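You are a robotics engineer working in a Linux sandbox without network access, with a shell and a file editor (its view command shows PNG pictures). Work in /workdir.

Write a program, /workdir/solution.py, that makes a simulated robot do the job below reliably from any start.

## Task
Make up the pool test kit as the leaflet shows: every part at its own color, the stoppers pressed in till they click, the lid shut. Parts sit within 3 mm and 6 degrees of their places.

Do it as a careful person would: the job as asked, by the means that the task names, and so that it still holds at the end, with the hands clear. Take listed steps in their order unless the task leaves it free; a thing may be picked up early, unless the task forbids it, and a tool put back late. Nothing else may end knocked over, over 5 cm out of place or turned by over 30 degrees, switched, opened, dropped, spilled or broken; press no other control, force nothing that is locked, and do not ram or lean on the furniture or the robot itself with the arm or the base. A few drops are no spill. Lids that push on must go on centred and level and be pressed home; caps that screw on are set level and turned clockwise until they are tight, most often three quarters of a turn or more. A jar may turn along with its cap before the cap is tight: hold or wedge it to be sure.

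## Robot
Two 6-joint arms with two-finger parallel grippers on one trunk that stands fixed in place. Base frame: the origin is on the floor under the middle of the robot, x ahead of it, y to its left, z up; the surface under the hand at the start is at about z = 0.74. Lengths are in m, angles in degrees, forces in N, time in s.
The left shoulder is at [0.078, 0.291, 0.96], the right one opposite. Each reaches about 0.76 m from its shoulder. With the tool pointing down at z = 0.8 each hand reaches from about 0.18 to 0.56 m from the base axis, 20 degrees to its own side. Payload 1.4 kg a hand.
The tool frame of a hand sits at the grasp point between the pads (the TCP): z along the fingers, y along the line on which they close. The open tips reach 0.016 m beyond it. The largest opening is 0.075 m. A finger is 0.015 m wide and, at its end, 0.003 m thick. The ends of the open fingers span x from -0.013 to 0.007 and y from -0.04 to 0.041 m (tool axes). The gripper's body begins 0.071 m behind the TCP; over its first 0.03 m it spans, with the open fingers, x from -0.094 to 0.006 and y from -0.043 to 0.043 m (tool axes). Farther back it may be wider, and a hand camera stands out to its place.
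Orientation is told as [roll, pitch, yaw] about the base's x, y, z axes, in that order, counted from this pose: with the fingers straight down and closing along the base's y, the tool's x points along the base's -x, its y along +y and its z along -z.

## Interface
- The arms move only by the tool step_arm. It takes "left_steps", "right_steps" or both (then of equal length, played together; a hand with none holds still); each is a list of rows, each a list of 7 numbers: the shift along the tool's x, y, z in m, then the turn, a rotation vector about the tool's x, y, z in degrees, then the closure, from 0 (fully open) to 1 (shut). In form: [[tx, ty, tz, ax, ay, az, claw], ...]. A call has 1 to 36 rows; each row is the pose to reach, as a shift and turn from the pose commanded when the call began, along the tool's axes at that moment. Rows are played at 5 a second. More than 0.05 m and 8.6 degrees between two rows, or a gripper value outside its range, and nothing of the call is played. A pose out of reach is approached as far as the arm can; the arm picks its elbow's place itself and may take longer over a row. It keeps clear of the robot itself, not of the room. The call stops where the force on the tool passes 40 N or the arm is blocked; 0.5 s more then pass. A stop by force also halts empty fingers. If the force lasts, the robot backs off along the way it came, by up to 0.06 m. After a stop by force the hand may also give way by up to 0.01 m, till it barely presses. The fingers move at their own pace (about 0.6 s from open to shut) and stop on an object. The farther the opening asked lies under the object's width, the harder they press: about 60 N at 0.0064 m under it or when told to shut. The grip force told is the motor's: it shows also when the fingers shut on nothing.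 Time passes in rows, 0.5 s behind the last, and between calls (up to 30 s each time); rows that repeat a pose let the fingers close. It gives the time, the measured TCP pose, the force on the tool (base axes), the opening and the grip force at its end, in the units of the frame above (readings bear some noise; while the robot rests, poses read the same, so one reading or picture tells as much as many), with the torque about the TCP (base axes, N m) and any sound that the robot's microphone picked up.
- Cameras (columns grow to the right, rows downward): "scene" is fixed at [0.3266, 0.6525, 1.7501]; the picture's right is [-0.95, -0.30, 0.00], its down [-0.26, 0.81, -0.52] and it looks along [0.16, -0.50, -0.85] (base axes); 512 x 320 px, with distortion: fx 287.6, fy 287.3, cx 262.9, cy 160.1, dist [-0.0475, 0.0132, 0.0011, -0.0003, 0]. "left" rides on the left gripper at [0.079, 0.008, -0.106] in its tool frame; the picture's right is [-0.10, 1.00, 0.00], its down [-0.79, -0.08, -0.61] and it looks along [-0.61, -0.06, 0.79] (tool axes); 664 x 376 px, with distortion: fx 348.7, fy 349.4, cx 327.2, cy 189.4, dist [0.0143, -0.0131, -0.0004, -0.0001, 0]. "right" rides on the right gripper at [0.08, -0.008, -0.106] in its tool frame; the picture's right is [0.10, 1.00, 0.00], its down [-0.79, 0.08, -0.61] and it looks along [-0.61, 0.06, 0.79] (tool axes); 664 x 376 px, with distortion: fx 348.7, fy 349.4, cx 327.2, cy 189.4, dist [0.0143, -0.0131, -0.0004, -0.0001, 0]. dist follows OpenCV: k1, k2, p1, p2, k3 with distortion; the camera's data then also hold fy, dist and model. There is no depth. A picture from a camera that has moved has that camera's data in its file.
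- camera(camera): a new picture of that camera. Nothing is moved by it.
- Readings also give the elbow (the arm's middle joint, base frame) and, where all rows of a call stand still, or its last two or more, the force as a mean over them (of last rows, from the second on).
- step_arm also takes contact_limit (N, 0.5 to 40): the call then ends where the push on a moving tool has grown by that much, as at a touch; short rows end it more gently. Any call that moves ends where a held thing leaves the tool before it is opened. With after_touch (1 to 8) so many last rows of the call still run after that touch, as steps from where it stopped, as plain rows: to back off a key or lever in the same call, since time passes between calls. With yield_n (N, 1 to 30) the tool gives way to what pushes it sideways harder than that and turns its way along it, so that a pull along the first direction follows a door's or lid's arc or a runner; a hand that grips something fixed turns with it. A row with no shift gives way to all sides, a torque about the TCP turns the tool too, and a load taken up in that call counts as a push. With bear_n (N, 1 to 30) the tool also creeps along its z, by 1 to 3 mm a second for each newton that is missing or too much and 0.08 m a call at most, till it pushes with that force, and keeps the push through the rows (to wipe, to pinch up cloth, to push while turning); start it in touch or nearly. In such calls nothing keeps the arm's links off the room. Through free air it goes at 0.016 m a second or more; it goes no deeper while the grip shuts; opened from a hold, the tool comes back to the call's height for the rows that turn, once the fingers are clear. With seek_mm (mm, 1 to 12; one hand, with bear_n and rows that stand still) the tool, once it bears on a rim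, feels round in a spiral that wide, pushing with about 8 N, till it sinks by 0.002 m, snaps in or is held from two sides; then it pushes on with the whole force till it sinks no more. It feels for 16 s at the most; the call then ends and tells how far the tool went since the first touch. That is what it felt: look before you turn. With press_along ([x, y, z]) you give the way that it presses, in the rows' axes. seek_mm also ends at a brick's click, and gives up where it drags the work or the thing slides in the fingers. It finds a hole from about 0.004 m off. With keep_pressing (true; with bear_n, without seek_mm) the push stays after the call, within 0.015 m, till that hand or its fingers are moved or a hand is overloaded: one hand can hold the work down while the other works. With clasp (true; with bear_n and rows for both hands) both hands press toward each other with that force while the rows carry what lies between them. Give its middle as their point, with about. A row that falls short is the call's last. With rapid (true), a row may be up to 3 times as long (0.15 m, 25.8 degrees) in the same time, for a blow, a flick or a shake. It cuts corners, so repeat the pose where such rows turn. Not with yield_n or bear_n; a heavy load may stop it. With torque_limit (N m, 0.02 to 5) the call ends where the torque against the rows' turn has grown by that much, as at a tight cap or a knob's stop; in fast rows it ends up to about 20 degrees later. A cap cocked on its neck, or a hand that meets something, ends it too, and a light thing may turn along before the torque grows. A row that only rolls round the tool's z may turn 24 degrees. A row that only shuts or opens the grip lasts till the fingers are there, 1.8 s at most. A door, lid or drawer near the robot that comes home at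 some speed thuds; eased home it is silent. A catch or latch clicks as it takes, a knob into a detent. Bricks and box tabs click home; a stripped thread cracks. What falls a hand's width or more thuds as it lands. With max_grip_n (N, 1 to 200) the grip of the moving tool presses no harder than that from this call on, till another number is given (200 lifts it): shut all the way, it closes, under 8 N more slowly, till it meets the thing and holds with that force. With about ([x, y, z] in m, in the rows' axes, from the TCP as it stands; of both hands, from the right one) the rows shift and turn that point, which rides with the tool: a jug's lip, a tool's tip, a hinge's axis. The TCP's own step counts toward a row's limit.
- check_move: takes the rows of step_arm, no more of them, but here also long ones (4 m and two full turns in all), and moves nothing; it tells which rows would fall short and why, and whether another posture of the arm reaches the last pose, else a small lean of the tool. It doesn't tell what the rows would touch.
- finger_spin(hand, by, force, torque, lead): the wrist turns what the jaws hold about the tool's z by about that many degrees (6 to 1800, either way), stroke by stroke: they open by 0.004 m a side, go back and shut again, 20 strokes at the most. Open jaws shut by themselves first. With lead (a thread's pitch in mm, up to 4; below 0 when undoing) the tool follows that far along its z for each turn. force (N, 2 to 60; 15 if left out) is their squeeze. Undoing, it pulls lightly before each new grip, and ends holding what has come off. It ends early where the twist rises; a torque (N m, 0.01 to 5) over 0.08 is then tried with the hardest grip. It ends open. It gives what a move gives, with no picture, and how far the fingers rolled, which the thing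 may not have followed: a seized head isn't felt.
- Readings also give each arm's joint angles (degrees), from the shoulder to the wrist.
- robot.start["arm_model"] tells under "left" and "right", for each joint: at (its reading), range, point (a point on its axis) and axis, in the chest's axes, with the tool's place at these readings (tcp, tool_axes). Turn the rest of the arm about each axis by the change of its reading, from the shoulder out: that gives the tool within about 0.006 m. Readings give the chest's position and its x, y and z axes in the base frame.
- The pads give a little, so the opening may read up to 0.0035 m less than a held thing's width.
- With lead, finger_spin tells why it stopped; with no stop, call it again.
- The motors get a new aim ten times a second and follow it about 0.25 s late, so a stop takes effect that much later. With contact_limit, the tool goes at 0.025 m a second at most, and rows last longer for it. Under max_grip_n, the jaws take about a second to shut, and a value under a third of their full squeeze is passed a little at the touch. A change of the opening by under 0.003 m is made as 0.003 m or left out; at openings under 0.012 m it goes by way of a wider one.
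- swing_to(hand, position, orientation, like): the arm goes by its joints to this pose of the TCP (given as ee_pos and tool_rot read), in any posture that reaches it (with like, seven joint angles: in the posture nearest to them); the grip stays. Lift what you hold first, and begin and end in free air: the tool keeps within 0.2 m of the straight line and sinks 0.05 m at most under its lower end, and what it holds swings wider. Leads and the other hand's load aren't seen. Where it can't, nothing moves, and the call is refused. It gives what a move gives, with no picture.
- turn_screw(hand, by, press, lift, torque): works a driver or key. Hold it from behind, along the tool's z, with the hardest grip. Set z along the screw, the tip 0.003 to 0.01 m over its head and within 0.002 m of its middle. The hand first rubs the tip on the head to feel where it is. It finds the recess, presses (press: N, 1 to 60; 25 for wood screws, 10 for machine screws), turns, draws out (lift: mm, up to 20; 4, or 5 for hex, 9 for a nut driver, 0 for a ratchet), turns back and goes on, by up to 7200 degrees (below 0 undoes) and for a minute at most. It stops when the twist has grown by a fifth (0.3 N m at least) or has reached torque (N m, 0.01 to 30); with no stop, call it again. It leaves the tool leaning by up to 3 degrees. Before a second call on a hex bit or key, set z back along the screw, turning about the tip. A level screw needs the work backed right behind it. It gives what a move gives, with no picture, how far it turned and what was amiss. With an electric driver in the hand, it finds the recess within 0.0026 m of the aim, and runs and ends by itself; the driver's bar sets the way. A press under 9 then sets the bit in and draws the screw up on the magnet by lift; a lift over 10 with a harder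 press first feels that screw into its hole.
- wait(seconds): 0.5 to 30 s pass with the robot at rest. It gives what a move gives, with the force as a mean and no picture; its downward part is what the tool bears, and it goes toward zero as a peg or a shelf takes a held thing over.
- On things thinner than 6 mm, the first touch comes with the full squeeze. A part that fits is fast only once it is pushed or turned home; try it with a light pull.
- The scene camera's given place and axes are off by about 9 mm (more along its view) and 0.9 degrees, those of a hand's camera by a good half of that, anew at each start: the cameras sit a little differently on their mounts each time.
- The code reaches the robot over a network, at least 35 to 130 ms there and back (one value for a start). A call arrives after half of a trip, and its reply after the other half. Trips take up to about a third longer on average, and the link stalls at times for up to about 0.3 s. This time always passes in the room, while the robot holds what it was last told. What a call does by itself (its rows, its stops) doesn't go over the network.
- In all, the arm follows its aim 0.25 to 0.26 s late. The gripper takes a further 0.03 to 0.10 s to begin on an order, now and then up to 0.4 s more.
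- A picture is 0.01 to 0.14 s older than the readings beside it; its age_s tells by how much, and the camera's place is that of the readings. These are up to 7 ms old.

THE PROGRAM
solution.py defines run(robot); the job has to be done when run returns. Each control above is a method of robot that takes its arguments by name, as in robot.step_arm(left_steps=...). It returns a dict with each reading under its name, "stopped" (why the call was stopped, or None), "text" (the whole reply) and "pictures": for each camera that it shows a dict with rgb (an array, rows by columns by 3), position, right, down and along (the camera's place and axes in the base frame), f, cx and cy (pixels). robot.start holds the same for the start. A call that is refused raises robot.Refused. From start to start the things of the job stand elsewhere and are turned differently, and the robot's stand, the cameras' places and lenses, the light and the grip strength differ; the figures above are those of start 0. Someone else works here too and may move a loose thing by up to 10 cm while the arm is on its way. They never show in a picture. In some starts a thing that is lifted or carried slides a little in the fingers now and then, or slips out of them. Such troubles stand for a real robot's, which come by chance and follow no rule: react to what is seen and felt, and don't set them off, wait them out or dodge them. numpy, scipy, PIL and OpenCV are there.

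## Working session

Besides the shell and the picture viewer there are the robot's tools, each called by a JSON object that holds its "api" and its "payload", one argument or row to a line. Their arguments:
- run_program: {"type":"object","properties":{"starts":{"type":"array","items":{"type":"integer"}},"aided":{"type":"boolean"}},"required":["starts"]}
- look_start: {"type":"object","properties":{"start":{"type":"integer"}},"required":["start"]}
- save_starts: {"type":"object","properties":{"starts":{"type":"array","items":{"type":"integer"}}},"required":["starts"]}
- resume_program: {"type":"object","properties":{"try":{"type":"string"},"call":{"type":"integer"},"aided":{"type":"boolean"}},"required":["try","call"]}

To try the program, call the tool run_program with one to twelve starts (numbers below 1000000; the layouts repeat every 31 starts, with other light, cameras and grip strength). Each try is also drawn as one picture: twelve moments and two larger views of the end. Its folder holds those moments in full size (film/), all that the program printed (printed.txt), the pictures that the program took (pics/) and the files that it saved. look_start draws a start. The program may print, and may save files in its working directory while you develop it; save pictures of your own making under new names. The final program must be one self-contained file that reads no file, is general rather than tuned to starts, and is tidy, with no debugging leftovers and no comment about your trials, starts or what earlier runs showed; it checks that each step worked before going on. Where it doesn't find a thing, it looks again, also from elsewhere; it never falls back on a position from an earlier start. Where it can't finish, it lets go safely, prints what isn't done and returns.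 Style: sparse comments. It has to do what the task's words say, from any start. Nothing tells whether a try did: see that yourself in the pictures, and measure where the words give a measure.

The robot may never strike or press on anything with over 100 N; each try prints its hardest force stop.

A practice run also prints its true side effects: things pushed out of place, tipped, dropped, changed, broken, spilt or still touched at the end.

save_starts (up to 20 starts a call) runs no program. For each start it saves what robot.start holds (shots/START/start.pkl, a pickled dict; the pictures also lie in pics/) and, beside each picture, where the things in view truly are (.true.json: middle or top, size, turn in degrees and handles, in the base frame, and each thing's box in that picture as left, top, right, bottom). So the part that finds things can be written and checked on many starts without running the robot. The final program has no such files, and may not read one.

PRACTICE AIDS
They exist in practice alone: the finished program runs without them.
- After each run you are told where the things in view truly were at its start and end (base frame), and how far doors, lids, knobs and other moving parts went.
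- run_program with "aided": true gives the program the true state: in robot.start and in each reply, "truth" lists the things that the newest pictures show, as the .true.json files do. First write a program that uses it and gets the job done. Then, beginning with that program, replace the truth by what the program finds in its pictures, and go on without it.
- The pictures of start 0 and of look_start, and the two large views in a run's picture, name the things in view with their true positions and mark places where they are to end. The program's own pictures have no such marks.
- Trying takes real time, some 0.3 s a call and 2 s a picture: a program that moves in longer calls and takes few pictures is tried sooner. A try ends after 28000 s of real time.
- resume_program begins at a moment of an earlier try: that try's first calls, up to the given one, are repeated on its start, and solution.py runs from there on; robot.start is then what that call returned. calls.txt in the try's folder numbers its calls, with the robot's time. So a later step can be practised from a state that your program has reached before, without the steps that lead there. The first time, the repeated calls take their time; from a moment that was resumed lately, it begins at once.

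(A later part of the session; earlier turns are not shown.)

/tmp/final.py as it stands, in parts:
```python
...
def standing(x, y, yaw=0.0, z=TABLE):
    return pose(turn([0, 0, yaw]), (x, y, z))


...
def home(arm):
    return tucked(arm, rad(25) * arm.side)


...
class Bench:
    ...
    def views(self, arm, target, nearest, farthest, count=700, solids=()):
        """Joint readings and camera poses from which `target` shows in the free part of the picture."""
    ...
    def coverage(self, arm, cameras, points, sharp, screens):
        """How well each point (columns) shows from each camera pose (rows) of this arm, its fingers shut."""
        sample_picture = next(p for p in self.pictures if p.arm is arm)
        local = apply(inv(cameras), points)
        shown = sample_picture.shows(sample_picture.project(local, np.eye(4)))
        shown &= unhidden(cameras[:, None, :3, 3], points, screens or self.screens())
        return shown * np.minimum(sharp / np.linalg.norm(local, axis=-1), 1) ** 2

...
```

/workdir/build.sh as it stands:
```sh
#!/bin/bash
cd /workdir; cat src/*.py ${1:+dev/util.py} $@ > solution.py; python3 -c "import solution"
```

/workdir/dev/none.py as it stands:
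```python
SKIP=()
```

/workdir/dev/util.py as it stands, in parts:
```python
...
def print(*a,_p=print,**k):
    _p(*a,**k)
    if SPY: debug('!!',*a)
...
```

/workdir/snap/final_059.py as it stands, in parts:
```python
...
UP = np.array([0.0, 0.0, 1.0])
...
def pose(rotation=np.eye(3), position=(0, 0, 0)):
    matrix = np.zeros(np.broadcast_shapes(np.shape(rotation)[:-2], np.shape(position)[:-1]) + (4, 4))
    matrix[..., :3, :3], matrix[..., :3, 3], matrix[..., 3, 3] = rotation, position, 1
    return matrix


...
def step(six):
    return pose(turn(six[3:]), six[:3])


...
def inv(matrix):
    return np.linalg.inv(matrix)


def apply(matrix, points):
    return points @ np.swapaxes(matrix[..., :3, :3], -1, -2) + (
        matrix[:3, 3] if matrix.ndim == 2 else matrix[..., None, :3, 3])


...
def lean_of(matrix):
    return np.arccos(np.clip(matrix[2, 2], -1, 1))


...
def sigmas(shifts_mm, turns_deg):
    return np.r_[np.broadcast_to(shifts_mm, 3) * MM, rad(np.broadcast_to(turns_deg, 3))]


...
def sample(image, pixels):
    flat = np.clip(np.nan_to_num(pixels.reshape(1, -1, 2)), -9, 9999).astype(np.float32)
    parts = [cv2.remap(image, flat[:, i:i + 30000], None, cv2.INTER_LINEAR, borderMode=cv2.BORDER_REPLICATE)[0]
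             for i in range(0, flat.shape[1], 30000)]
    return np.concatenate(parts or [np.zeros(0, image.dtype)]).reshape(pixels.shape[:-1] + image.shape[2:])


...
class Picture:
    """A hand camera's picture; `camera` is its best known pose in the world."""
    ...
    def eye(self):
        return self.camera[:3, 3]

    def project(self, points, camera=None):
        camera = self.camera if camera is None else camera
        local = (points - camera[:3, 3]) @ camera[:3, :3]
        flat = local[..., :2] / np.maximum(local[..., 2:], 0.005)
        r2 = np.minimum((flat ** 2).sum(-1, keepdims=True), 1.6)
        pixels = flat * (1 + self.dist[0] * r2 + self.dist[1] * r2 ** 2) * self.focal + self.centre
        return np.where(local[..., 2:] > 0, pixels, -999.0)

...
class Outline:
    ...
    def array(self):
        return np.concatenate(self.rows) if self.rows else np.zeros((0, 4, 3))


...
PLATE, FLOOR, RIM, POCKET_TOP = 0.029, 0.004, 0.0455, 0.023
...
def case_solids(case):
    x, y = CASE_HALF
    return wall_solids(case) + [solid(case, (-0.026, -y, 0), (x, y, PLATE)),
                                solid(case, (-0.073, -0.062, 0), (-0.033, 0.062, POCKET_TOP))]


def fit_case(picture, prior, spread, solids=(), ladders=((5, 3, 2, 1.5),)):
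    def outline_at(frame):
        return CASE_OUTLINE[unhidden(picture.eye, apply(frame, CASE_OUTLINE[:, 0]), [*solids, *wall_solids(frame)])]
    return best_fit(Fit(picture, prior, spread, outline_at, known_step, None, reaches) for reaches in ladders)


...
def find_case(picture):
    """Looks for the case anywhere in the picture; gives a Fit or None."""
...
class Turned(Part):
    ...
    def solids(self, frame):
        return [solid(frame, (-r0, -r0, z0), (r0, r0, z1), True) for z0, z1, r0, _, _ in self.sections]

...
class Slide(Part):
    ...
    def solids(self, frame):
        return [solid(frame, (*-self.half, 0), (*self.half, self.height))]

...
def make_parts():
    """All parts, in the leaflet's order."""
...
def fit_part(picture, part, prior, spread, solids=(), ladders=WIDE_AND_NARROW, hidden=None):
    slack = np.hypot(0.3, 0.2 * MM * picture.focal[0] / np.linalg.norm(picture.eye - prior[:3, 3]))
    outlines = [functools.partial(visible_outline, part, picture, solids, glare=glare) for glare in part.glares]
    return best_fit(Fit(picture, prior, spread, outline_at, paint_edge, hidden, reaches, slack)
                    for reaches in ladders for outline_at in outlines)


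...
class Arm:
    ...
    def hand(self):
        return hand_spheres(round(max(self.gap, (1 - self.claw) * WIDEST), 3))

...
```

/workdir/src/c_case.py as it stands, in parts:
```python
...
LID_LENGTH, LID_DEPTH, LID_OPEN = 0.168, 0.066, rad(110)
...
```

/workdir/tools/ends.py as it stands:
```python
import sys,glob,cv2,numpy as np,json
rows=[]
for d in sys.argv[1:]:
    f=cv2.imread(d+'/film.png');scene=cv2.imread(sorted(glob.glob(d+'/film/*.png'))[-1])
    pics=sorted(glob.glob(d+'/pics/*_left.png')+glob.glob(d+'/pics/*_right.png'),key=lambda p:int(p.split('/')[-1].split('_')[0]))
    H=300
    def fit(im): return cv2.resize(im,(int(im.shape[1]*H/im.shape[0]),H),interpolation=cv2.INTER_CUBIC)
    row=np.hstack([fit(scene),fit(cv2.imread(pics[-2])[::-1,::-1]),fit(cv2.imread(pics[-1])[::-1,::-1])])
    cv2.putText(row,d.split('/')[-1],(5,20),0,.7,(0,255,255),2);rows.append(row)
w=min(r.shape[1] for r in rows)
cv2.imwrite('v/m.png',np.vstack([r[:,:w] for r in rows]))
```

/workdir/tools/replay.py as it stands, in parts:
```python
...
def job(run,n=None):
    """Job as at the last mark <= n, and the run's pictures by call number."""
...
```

```bash
cd /workdir/tools; cat > verify.py <<'EOF'
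import sys,glob,json,types,importlib.util
sp=importlib.util.spec_from_file_location('F','/workdir/snap/final_059.py');F=importlib.util.module_from_spec(sp);sp.loader.exec_module(F)
globals().update({k:v for k,v in vars(F).items() if not k.startswith('__')})
np.set_printoptions(precision=1,suppress=True)
def load(p):
    d=json.load(open(p[:-3]+'json'));d['rgb']=cv2.imread(p)[...,::-1]
    cam=pose(Rotation.from_matrix(np.c_[d['right'],d['down'],d['along']]).as_matrix(),d['position'])
    arm=types.SimpleNamespace(joints=None,gap=0.,lens=np.eye(4),tool=lambda q:cam,balance=np.ones(3,np.float32))
    P=Picture(d,arm);P.hand[:]=0;return P
for run in sys.argv[1:]:
    pics=sorted(glob.glob(f'../{run}/pics/*_left.png')+glob.glob(f'../{run}/pics/*_right.png'),key=lambda p:int(p.split('/')[-1].split('_')[0]))
    ref=next(f for p in pics[3:] if (f:=find_case(load(p)))).pose
    print(run)
    for p in pics[-4:-1]:
        P=load(p);parts=make_parts();rng=np.random.default_rng(0)
        for part in parts.values(): part.pose=(part.host.pose if part.host else np.eye(4))@part.seat
        best=None
        for k in range(60):
            prior=ref@step(rng.normal(0,1,6)*sigmas(14,2))
            f=fit_case(P,prior,sigmas(25,4),[s for q in parts.values() for s in q.solids(prior@q.pose)],[(16,8,4,2,1.5)])
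            if best is None or f.score>best.score: best=f
            if best.share>.85 and best.hits>30: break
        c=best.pose;o=f' {p.split("/")[-1]} rings {best.hits}/{best.tried}'
        plate=P.project(apply(c,np.array([(.028,y,PLATE) for y in(-.091,-.135)]+[(-.018,-.091,PLATE)])))
        col=np.max(sample(P.rgb,plate),0);P.arm.balance=(190/col).astype(np.float32)
        for n in('stirrer','teal stopper','yellow stopper'):
            q=parts[n];sol=[s for r in parts.values() if r is not q for s in r.solids(c@r.pose)]+case_solids(c)
            f=fit_part(P,q,c@q.pose,sigmas((1.5,1.5,3),3),sol);off=inv(c@q.pose)@f.pose
            o+=f' | {n[:7]} {f.hits}/{f.tried} mid {(apply(off,q.height/2*UP)-q.height/2*UP)*1e3} lean {np.degrees(lean_of(off)):.1f}'
        print(o)
EOF
python3 verify.py runs/059_start20 runs/059_start21 runs/059_start24 2>&1 | cut -c1-220
```

```text
runs/059_start20
 675_left.png rings 22/26 | stirrer 54/68 mid [-0.5  0.6  2. ] lean 1.1 | teal st 5/7 mid [ 0.1  0.5 -0. ] lean 0.3 | yellow  0/0 mid [-0. -0. -0.] lean 0.0
 678_left.png rings 48/56 | stirrer 37/49 mid [ 1.3  0.  -0.5] lean 2.5 | teal st 0/12 mid [-0. -0.  0.] lean 0.0 | yellow  3/15 mid [ 0.1 -0.9  0.3] lean 0.3
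 682_right.png rings 32/78 | stirrer 15/21 mid [-1.8  1.2  0.5] lean 2.0 | teal st 4/35 mid [0.5 0.4 2.1] lean 0.3 | yellow  3/35 mid [-0.  -0.1  0.8] lean 0.1
runs/059_start21
 689_left.png rings 98/127 | stirrer 51/59 mid [0.6 0.4 1.2] lean 0.6 | teal st 21/21 mid [0.4 0.  0.6] lean 0.4 | yellow  9/19 mid [-1.1 -0.9  0.8] lean 2.1
 692_left.png rings 27/29 | stirrer 51/69 mid [0.6 1.5 0.6] lean 1.7 | teal st 11/11 mid [ 0.7  0.6 -0. ] lean 1.2 | yellow  0/0 mid [0. 0. 0.] lean 0.0
 696_right.png rings 37/44 | stirrer 49/69 mid [ 0.4 -1.6 -0. ] lean 1.0 | teal st 32/35 mid [-0.1  0.1 -0.4] lean 0.6 | yellow  23/35 mid [-0.1  0.9  0.1] lean 0.9
runs/059_start24
 708_left.png rings 39/86 | stirrer 59/64 mid [ 0.8  0.5 -2. ] lean 0.8 | teal st 7/8 mid [-0.6 -0.8 -3.9] lean 0.4 | yellow  13/23 mid [ 0.3 -0.3 -2.2] lean 0.3
 722_right.png rings 74/89 | stirrer 57/67 mid [0.5 0.2 1. ] lean 0.3 | teal st 28/29 mid [1.3 0.2 1.5] lean 0.9 | yellow  7/10 mid [-0.2  1.2  2.1] lean 1.0
 725_right.png rings 40/41 | stirrer 28/48 mid [-0.1 -1.1  0.2] lean 1.1 | teal st 33/37 mid [0.5 0.4 1.1] lean 0.8 | yellow  33/37 mid [-0.3  1.1  0.8] lean 1.1
```

{"api": "run_program", "payload": {
  "starts": [25,26,27,28,29,30]
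}}

```text
start 25: the program ran to its end; ended at 1049 s after 646 calls; force stops 0; side effects: none; picture: runs/060_start25/film.png
truly, at the start (base frame, m): green reagent bottle middle [0.477, 0.42, 0.782], turned 2.0 degrees; red reagent bottle middle [0.314, 0.396, 0.782], turned 80.0 degrees; purple reagent bottle middle [0.377, 0.315, 0.782], turned 163.0 degrees; yellow reagent bottle middle [0.32, 0.511, 0.782], turned -170.0 degrees; black reagent bottle middle [0.397, 0.461, 0.782], turned 139.0 degrees; blue reagent bottle middle [0.549, 0.455, 0.782], turned 148.0 degrees; pink reagent bottle middle [0.46, 0.35, 0.782], turned 157.0 degrees; orange reagent bottle middle [0.536, 0.519, 0.782], turned -7.0 degrees; large brown reagent bottle middle [0.674, 0.019, 0.788], turned 47.0 degrees; large white reagent bottle middle [0.496, -0.336, 0.788], turned -62.0 degrees; twin comparator block middle [0.362, -0.188, 0.78], turned -100.0 degrees; red color slide middle [0.449, -0.172, 0.79], turned -72.0 degrees; yellow color slide middle [0.434, -0.124, 0.79], turned -72.0 degrees; sample tube middle [0.653, -0.111, 0.778], turned -175.0 degrees; stirrer middle [0.466, -0.219, 0.792], turned -72.0 degrees; red stopper middle [0.287, -0.171, 0.751], turned -120.0 degrees
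truly, at the end (base frame, m): green reagent bottle middle [0.393, 0.197, 0.786], turned -40.0 degrees; red reagent bottle middle [0.445, 0.242, 0.786], turned -11.0 degrees; purple reagent bottle middle [0.391, 0.106, 0.786], turned 133.0 degrees; yellow reagent bottle middle [0.445, 0.104, 0.786], turned 119.0 degrees; black reagent bottle middle [0.445, 0.15, 0.786], turned 79.0 degrees; blue reagent bottle middle [0.393, 0.15, 0.786], turned 87.0 degrees; pink reagent bottle middle [0.393, 0.244, 0.786], turned 87.0 degrees; orange reagent bottle middle [0.445, 0.197, 0.786], turned -58.0 degrees; large brown reagent bottle middle [0.442, 0.06, 0.792], turned 79.0 degrees; large white reagent bottle middle [0.441, 0.009, 0.792], turned -13.0 degrees; twin comparator block middle [0.338, 0.125, 0.784], turned -90.0 degrees; red color slide middle [0.337, 0.139, 0.796], turned -90.0 degrees; yellow color slide middle [0.338, 0.11, 0.796], turned -90.0 degrees; sample tube middle [0.391, 0.06, 0.782], turned -175.0 degrees; red stopper middle [0.338, 0.165, 0.827], turned -129.0 degrees; yellow stopper middle [0.338, 0.085, 0.827], turned 113.0 degrees
yellow stopper: it was not between the fingers.
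The kit is made up and its lid is shut.

start 26: the program ran to its end; ended at 420 s after 198 calls; force stops 0; side effects: none; picture: runs/060_start26/film.png
truly, at the start (base frame, m): green reagent bottle middle [0.489, 0.326, 0.782], turned 65.0 degrees; red reagent bottle middle [0.305, -0.138, 0.782], turned 132.0 degrees; purple reagent bottle middle [0.532, 0.111, 0.782], turned 143.0 degrees; yellow reagent bottle middle [0.384, 0.184, 0.782], turned -101.0 degrees; black reagent bottle middle [0.449, 0.168, 0.782], turned 12.0 degrees; blue reagent bottle middle [0.575, 0.183, 0.782], turned -124.0 degrees; pink reagent bottle middle [0.508, 0.248, 0.782], turned 169.0 degrees; orange reagent bottle middle [0.508, 0.178, 0.782], turned 2.0 degrees; large brown reagent bottle middle [0.625, -0.132, 0.788], turned 13.0 degrees; large white reagent bottle middle [0.321, -0.521, 0.788], turned 9.0 degrees; twin comparator block middle [0.691, -0.373, 0.78], turned 97.0 degrees; red color slide middle [0.595, -0.369, 0.79], turned -120.0 degrees; yellow color slide middle [0.62, -0.325, 0.79], turned -120.0 degrees; sample tube middle [0.344, -0.29, 0.778], turned 152.0 degrees; stirrer middle [0.572, -0.413, 0.792], turned -120.0 degrees; red stopper middle [0.41, -0.28, 0.751], turned 71.0 degrees
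truly, at the end (base frame, m): green reagent bottle middle [0.489, 0.326, 0.782], turned 65.0 degrees; red reagent bottle middle [0.305, -0.138, 0.782], turned 132.0 degrees; purple reagent bottle middle [0.532, 0.111, 0.782], turned 143.0 degrees; yellow reagent bottle middle [0.384, 0.184, 0.782], turned -101.0 degrees; black reagent bottle middle [0.449, 0.168, 0.782], turned 12.0 degrees; blue reagent bottle middle [0.575, 0.183, 0.782], turned -124.0 degrees; pink reagent bottle middle [0.508, 0.248, 0.782], turned 169.0 degrees; orange reagent bottle middle [0.508, 0.178, 0.782], turned 2.0 degrees; large brown reagent bottle middle [0.625, -0.132, 0.788], turned 13.0 degrees; large white reagent bottle middle [0.321, -0.521, 0.788], turned 9.0 degrees; twin comparator block middle [0.691, -0.373, 0.78], turned 97.0 degrees; red color slide middle [0.595, -0.369, 0.79], turned -120.0 degrees; yellow color slide middle [0.62, -0.325, 0.79], turned -120.0 degrees; sample tube middle [0.344, -0.29, 0.778], turned 152.0 degrees; stirrer middle [0.572, -0.413, 0.792], turned -120.0 degrees; red stopper middle [0.41, -0.28, 0.751], turned 71.0 degrees
Stopped: the brown was not found. Not done: yellow, black, orange, red, white, brown, purple, blue, green, pink, stirrer, tube, teal stopper, block, yellow slide, red slide, yellow stopper, red stopper, shutting the lid.

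start 27: the program ran to its end; ended at 1069 s after 629 calls; force stops 0; side effects: none; picture: runs/060_start27/film.png
truly, at the start (base frame, m): green reagent bottle middle [0.49, 0.341, 0.782], turned -119.0 degrees; red reagent bottle middle [0.342, 0.239, 0.782], turned 87.0 degrees; purple reagent bottle middle [0.375, 0.302, 0.782], turned -114.0 degrees; yellow reagent bottle middle [0.472, 0.234, 0.782], turned 157.0 degrees; black reagent bottle middle [0.433, 0.35, 0.782], turned -155.0 degrees; blue reagent bottle middle [0.235, -0.055, 0.782], turned 151.0 degrees; pink reagent bottle middle [0.261, 0.43, 0.782], turned -4.0 degrees; orange reagent bottle middle [0.236, 0.016, 0.782], turned 10.0 degrees; large brown reagent bottle middle [0.249, -0.185, 0.788], turned 8.0 degrees; large white reagent bottle middle [0.456, -0.451, 0.788], turned -16.0 degrees; twin comparator block middle [0.34, -0.331, 0.78], turned 19.0 degrees; red color slide middle [0.499, -0.225, 0.79], turned -116.0 degrees; yellow color slide middle [0.521, -0.181, 0.79], turned -116.0 degrees; sample tube middle [0.632, -0.236, 0.778], turned 99.0 degrees; stirrer middle [0.478, -0.271, 0.792], turned -116.0 degrees; red stopper middle [0.238, -0.263, 0.751], turned -145.0 degrees
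truly, at the end (base frame, m): green reagent bottle middle [0.393, 0.097, 0.786], turned -159.0 degrees; red reagent bottle middle [0.445, 0.143, 0.786], turned 36.0 degrees; purple reagent bottle middle [0.393, 0.004, 0.786], turned -156.0 degrees; yellow reagent bottle middle [0.445, 0.005, 0.786], turned 116.0 degrees; black reagent bottle middle [0.445, 0.05, 0.786], turned 164.0 degrees; blue reagent bottle middle [0.393, 0.052, 0.786], turned -160.0 degrees; pink reagent bottle middle [0.393, 0.142, 0.786], turned -144.0 degrees; orange reagent bottle middle [0.445, 0.096, 0.786], turned 69.0 degrees; large brown reagent bottle middle [0.44, -0.04, 0.792], turned 15.0 degrees; large white reagent bottle middle [0.441, -0.092, 0.792], turned 53.0 degrees; twin comparator block middle [0.338, 0.026, 0.784], turned -90.0 degrees; red color slide middle [0.338, 0.04, 0.796], turned -91.0 degrees; yellow color slide middle [0.338, 0.011, 0.796], turned -90.0 degrees; sample tube middle [0.391, -0.04, 0.782], turned 116.0 degrees; stirrer middle [0.391, -0.09, 0.79], turned -92.0 degrees; red stopper middle [0.338, 0.066, 0.827], turned -156.0 degrees
The kit is made up and its lid is shut.

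start 28: the program ran to its end; ended at 1086 s after 641 calls; force stops 0; side effects: none; picture: runs/060_start28/film.png
truly, at the start (base frame, m): green reagent bottle middle [0.58, 0.397, 0.782], turned 56.0 degrees; red reagent bottle middle [0.5, 0.462, 0.782], turned 160.0 degrees; purple reagent bottle middle [0.495, 0.385, 0.782], turned -175.0 degrees; yellow reagent bottle middle [0.571, 0.211, 0.782], turned 151.0 degrees; black reagent bottle middle [0.514, 0.297, 0.782], turned 98.0 degrees; blue reagent bottle middle [0.251, 0.104, 0.782], turned -29.0 degrees; pink reagent bottle middle [0.434, 0.534, 0.782], turned -120.0 degrees; orange reagent bottle middle [0.254, 0.356, 0.782], turned 162.0 degrees; large brown reagent bottle middle [0.447, -0.29, 0.788], turned -61.0 degrees; large white reagent bottle middle [0.238, -0.193, 0.788], turned -80.0 degrees; twin comparator block middle [0.358, -0.087, 0.78], turned 128.0 degrees; red color slide middle [0.483, -0.137, 0.79], turned -91.0 degrees; yellow color slide middle [0.484, -0.087, 0.79], turned -91.0 degrees; sample tube middle [0.594, -0.015, 0.778], turned -78.0 degrees; stirrer middle [0.484, -0.187, 0.792], turned -91.0 degrees; red stopper middle [0.275, -0.129, 0.751], turned -67.0 degrees
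truly, at the end (base frame, m): green reagent bottle middle [0.393, 0.197, 0.786], turned 26.0 degrees; red reagent bottle middle [0.445, 0.244, 0.786], turned 70.0 degrees; purple reagent bottle middle [0.392, 0.104, 0.786], turned 136.0 degrees; yellow reagent bottle middle [0.445, 0.104, 0.786], turned 171.0 degrees; black reagent bottle middle [0.445, 0.15, 0.786], turned 97.0 degrees; blue reagent bottle middle [0.392, 0.152, 0.786], turned -29.0 degrees; pink reagent bottle middle [0.392, 0.244, 0.786], turned 140.0 degrees; orange reagent bottle middle [0.445, 0.197, 0.786], turned 62.0 degrees; large brown reagent bottle middle [0.441, 0.059, 0.792], turned -1.0 degrees; large white reagent bottle middle [0.44, 0.009, 0.792], turned -119.0 degrees; twin comparator block middle [0.337, 0.126, 0.784], turned -90.0 degrees; red color slide middle [0.338, 0.14, 0.796], turned -91.0 degrees; yellow color slide middle [0.337, 0.111, 0.796], turned -90.0 degrees; sample tube middle [0.39, 0.06, 0.782], turned -28.0 degrees; stirrer middle [0.39, 0.009, 0.79], turned -61.0 degrees; red stopper middle [0.337, 0.166, 0.827], turned -88.0 degrees
The kit is made up and its lid is shut.

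start 29: the program ran to its end; ended at 1267 s after 705 calls; force stops 0; side effects: none; picture: runs/060_start29/film.png
truly, at the start (base frame, m): green reagent bottle middle [0.33, 0.304, 0.782], turned -7.0 degrees; red reagent bottle middle [0.351, 0.259, 0.782], turned -96.0 degrees; purple reagent bottle middle [0.449, 0.358, 0.782], turned 97.0 degrees; yellow reagent bottle middle [0.447, 0.295, 0.782], turned 63.0 degrees; black reagent bottle middle [0.36, 0.208, 0.782], turned -63.0 degrees; blue reagent bottle middle [0.581, 0.463, 0.782], turned -168.0 degrees; pink reagent bottle middle [0.582, 0.36, 0.782], turned -104.0 degrees; orange reagent bottle middle [0.682, 0.189, 0.782], turned 152.0 degrees; large brown reagent bottle middle [0.715, -0.093, 0.788], turned 107.0 degrees; large white reagent bottle middle [0.389, -0.435, 0.788], turned -100.0 degrees; twin comparator block middle [0.365, -0.036, 0.78], turned 99.0 degrees; red color slide middle [0.496, -0.273, 0.79], turned -108.0 degrees; yellow color slide middle [0.511, -0.225, 0.79], turned -108.0 degrees; sample tube middle [0.665, -0.264, 0.778], turned 11.0 degrees; stirrer middle [0.482, -0.321, 0.792], turned -108.0 degrees; red stopper middle [0.371, -0.246, 0.751], turned -40.0 degrees
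truly, at the end (base frame, m): green reagent bottle middle [0.491, 0.096, 0.786], turned -59.0 degrees; red reagent bottle middle [0.545, 0.143, 0.786], turned -108.0 degrees; purple reagent bottle middle [0.493, 0.006, 0.786], turned 56.0 degrees; yellow reagent bottle middle [0.545, 0.005, 0.786], turned 23.0 degrees; black reagent bottle middle [0.545, 0.051, 0.786], turned -15.0 degrees; blue reagent bottle middle [0.493, 0.052, 0.786], turned 141.0 degrees; pink reagent bottle middle [0.491, 0.143, 0.786], turned -176.0 degrees; orange reagent bottle middle [0.545, 0.096, 0.786], turned 150.0 degrees; large brown reagent bottle middle [0.539, -0.039, 0.792], turned 55.0 degrees; large white reagent bottle middle [0.541, -0.092, 0.792], turned -32.0 degrees; twin comparator block middle [0.437, 0.026, 0.784], turned -90.0 degrees; red color slide middle [0.438, 0.04, 0.796], turned -90.0 degrees; yellow color slide middle [0.437, 0.012, 0.796], turned -90.0 degrees; sample tube middle [0.491, -0.039, 0.782], turned 17.0 degrees; stirrer middle [0.49, -0.091, 0.79], turned -79.0 degrees; red stopper middle [0.437, 0.066, 0.827], turned 20.0 degrees
stirrer: it sits askew.
The kit is made up and its lid is shut.

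start 30: the program ran to its end; ended at 1419 s after 797 calls; force stops 0; side effects: none; picture: runs/060_start30/film.png
truly, at the start (base frame, m): green reagent bottle middle [0.414, 0.26, 0.782], turned 64.0 degrees; red reagent bottle middle [0.431, 0.395, 0.782], turned 24.0 degrees; purple reagent bottle middle [0.292, 0.47, 0.782], turned 118.0 degrees; yellow reagent bottle middle [0.315, 0.072, 0.782], turned -139.0 degrees; black reagent bottle middle [0.602, 0.232, 0.782], turned -4.0 degrees; blue reagent bottle middle [0.608, 0.37, 0.782], turned -113.0 degrees; pink reagent bottle middle [0.31, 0.243, 0.782], turned 174.0 degrees; orange reagent bottle middle [0.432, 0.326, 0.782], turned -153.0 degrees; large brown reagent bottle middle [0.309, -0.081, 0.788], turned 143.0 degrees; large white reagent bottle middle [0.574, -0.31, 0.788], turned -71.0 degrees; twin comparator block middle [0.672, -0.074, 0.78], turned 8.0 degrees; red color slide middle [0.484, -0.183, 0.79], turned -104.0 degrees; yellow color slide middle [0.496, -0.135, 0.79], turned -104.0 degrees; sample tube middle [0.389, -0.2, 0.778], turned 128.0 degrees; stirrer middle [0.473, -0.232, 0.792], turned -104.0 degrees; red stopper middle [0.301, -0.238, 0.751], turned 120.0 degrees
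truly, at the end (base frame, m): green reagent bottle middle [0.439, 0.146, 0.786], turned 43.0 degrees; red reagent bottle middle [0.492, 0.194, 0.786], turned -37.0 degrees; purple reagent bottle middle [0.438, 0.055, 0.786], turned 48.0 degrees; yellow reagent bottle middle [0.49, 0.055, 0.786], turned -129.0 degrees; black reagent bottle middle [0.492, 0.1, 0.786], turned 35.0 degrees; blue reagent bottle middle [0.439, 0.1, 0.786], turned -153.0 degrees; pink reagent bottle middle [0.439, 0.193, 0.786], turned 114.0 degrees; orange reagent bottle middle [0.491, 0.147, 0.786], turned -174.0 degrees; large brown reagent bottle middle [0.487, 0.01, 0.792], turned 144.0 degrees; large white reagent bottle middle [0.489, -0.041, 0.792], turned -31.0 degrees; twin comparator block middle [0.384, 0.076, 0.784], turned -90.0 degrees; red color slide middle [0.384, 0.09, 0.796], turned -90.0 degrees; yellow color slide middle [0.384, 0.061, 0.796], turned -90.0 degrees; sample tube middle [0.437, 0.01, 0.782], turned 145.0 degrees; stirrer middle [0.437, -0.04, 0.79], turned -91.0 degrees; red stopper middle [0.384, 0.116, 0.827], turned 141.0 degrees
stirrer: it has come to lean.
stirrer: it sits askew.
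The kit is made up and its lid is shut.
```

```bash
cd /workdir; rm -f v/m.png; python3 tools/ends.py runs/060_start2[5789] runs/060_start30
```

```text
(no output)
```

View /workdir/v/m.png

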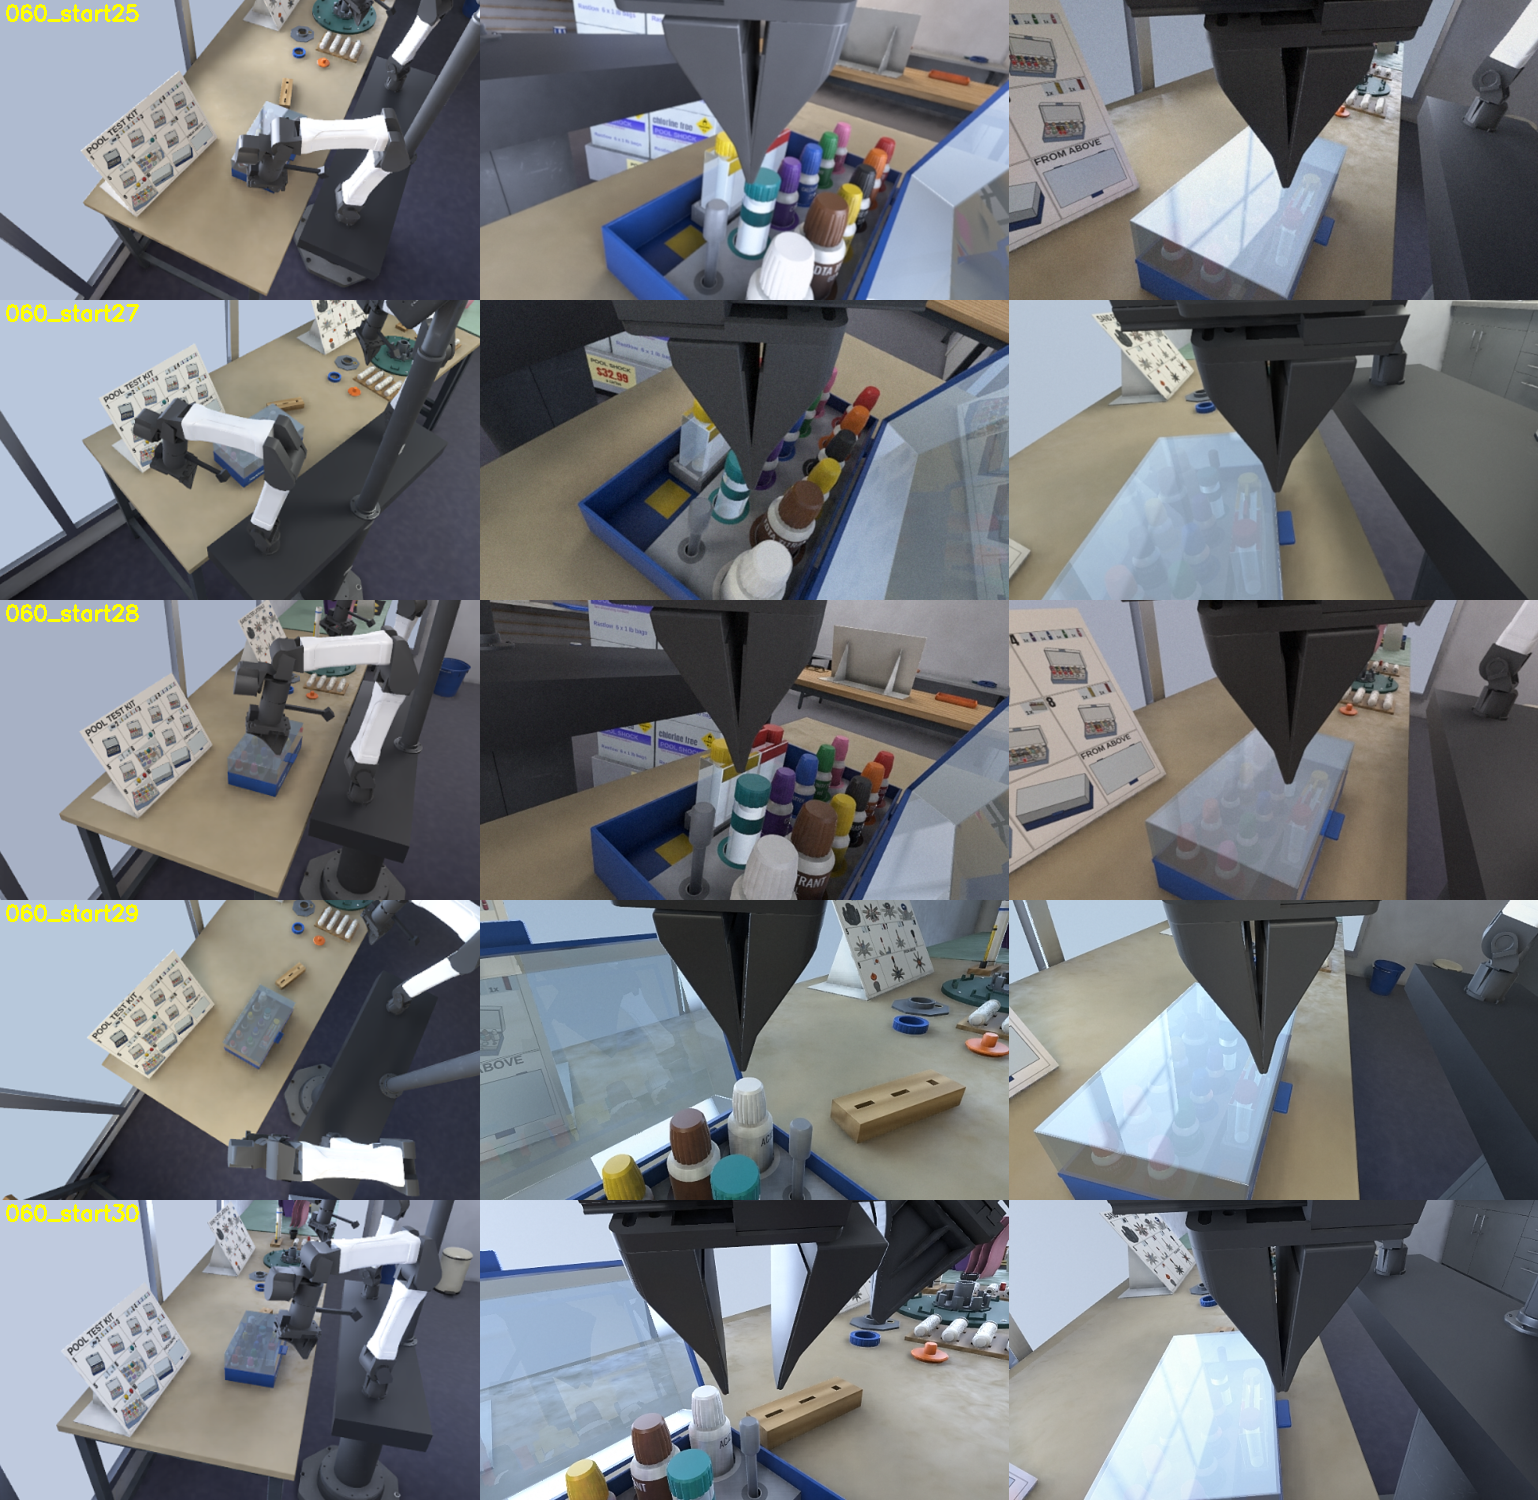

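View /workdir/runs/060_start26/film.png

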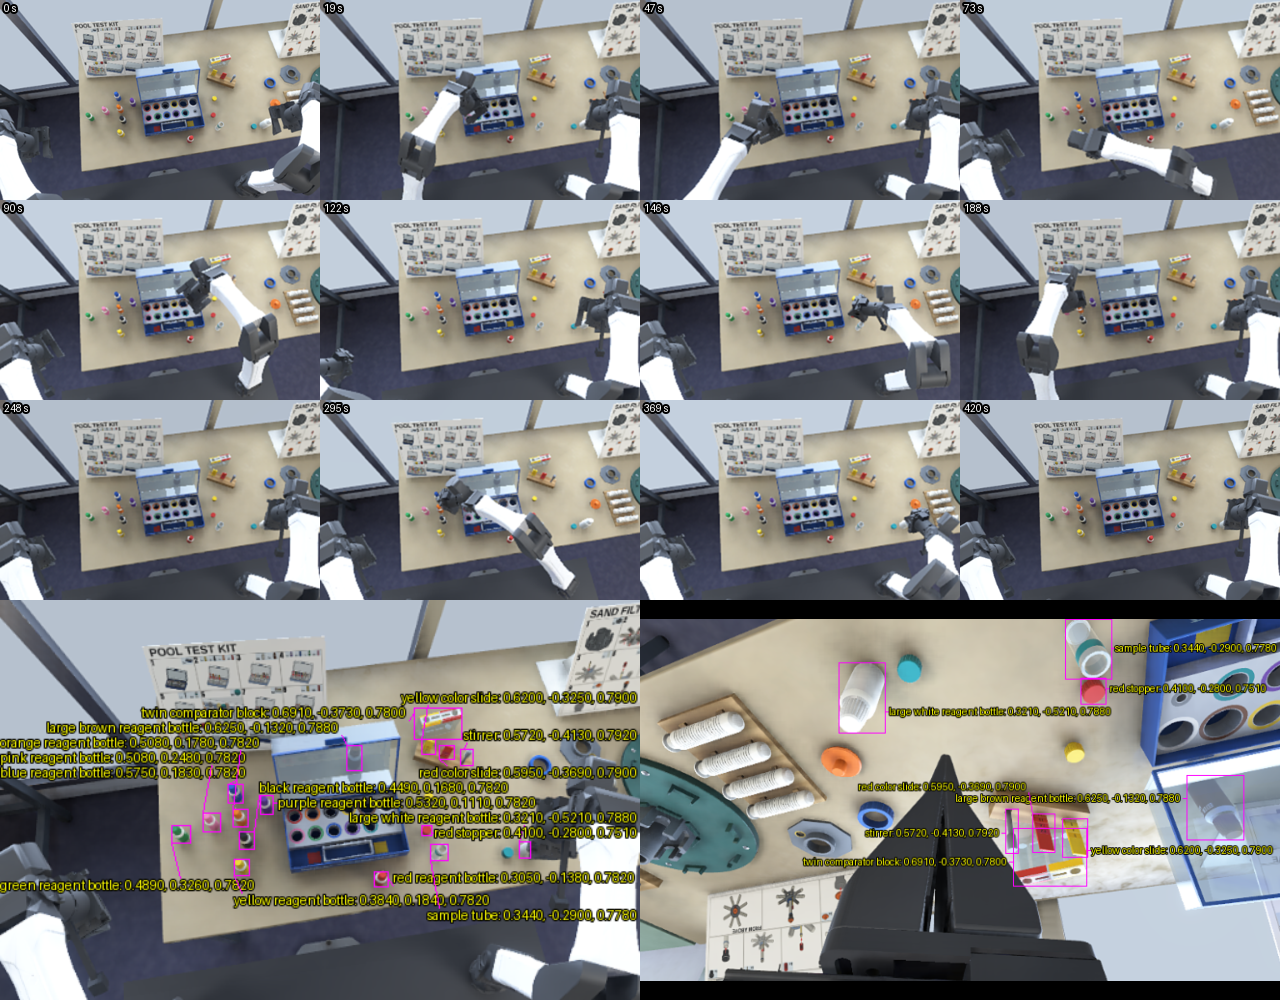

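```bash
cd /workdir; ./build.sh dev/none.py; cat > tools/p7.py <<'EOF'
from p1 import *
from scipy.spatial.transform import Rotation
j0,pics,L=job('058_start38')
for cx,cy in[(.44,-.075),(.39,.025),(.49,.075),(.34,.0),(.52,0)]:
    j=j0;j.case=standing(cx,cy);j.lid=LID_OPEN;j.free_depth=.24;j.pictures=[p for p in pics.values() if p.gap<.002][:40]
    for a in j.arms:a.joints=home(a)
    pts=apply(j.case,np.array([(x,y,.05) for x in(.185,.22,.26) for y in np.linspace(-.14,.14,8)]))
    best=np.zeros(len(pts))
    for a in j.arms:
        Q=[];C=[]
        for t in pts[np.random.permutation(len(pts))[:12]]:
            q,c=j.views(a,t,.25,.5,150);Q.append(q);C.append(c)
        C=np.concatenate(C)[::2];cov=j.coverage(a,C,pts,.42,None);best=np.maximum(best,cov.max(0))
        print(a.name,len(C),(cov>0).sum(0).reshape(3,-1).tolist())
    print(cx,cy,np.round(best.reshape(3,-1),1).tolist())
EOF
cd tools; python3 p7.py
```

```text
left 64 [[0, 0, 0, 0, 0, 1, 3, 26], [0, 0, 1, 1, 1, 5, 13, 30], [1, 1, 1, 3, 6, 9, 17, 31]]
right 94 [[22, 0, 0, 0, 0, 0, 0, 0], [27, 9, 2, 0, 0, 0, 0, 2], [29, 10, 7, 2, 0, 0, 0, 2]]
0.44 -0.075 [[1.0, 0.0, 0.0, 0.0, 0.0, 0.7, 1.0, 1.0], [1.0, 1.0, 1.0, 0.5, 0.6, 1.0, 1.0, 1.0], [1.0, 1.0, 1.0, 1.0, 1.0, 1.0, 1.0, 1.0]]
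left 104 [[0, 0, 0, 0, 0, 0, 0, 28], [0, 0, 0, 0, 0, 1, 12, 33], [0, 0, 0, 0, 3, 9, 21, 33]]
right 101 [[34, 5, 2, 0, 0, 0, 0, 0], [38, 20, 9, 3, 3, 1, 0, 0], [40, 28, 15, 10, 5, 3, 3, 3]]
0.39 0.025 [[1.0, 1.0, 1.0, 0.0, 0.0, 0.0, 0.0, 1.0], [1.0, 1.0, 1.0, 1.0, 1.0, 1.0, 1.0, 1.0], [1.0, 1.0, 1.0, 1.0, 1.0, 1.0, 1.0, 1.0]]
left 74 [[0, 0, 0, 0, 0, 0, 0, 15], [1, 0, 0, 0, 0, 0, 2, 23], [1, 0, 0, 0, 0, 1, 7, 23]]
right 66 [[40, 0, 0, 0, 0, 0, 0, 0], [44, 17, 6, 0, 0, 0, 0, 0], [44, 27, 13, 8, 0, 0, 0, 0]]
0.49 0.075 [[1.0, 0.0, 0.0, 0.0, 0.0, 0.0, 0.0, 1.0], [1.0, 1.0, 1.0, 0.0, 0.0, 0.0, 1.0, 1.0], [1.0, 1.0, 1.0, 1.0, 0.0, 1.0, 1.0, 1.0]]
left 124 [[0, 0, 0, 0, 0, 1, 5, 45], [0, 0, 0, 2, 4, 8, 22, 47], [2, 2, 4, 5, 10, 16, 38, 48]]
right 146 [[53, 18, 6, 5, 2, 1, 1, 1], [60, 38, 21, 13, 7, 6, 4, 5], [65, 49, 34, 20, 18, 11, 6, 7]]
0.34 0.0 [[1.0, 1.0, 1.0, 1.0, 1.0, 1.0, 1.0, 1.0], [1.0, 1.0, 1.0, 1.0, 1.0, 1.0, 1.0, 1.0], [1.0, 1.0, 1.0, 1.0, 1.0, 1.0, 1.0, 1.0]]
left 39 [[0, 0, 0, 0, 0, 0, 0, 9], [0, 0, 0, 0, 0, 0, 2, 9], [0, 0, 0, 0, 0, 1, 7, 11]]
right 49 [[8, 1, 0, 0, 0, 0, 0, 0], [13, 5, 1, 1, 0, 0, 0, 0], [13, 7, 3, 2, 1, 1, 0, 0]]
0.52 0 [[1.0, 0.9, 0.0, 0.0, 0.0, 0.0, 0.0, 1.0], [1.0, 1.0, 0.7, 0.6, 0.0, 0.0, 1.0, 1.0], [1.0, 1.0, 1.0, 1.0, 0.5, 1.0, 1.0, 1.0]]
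```

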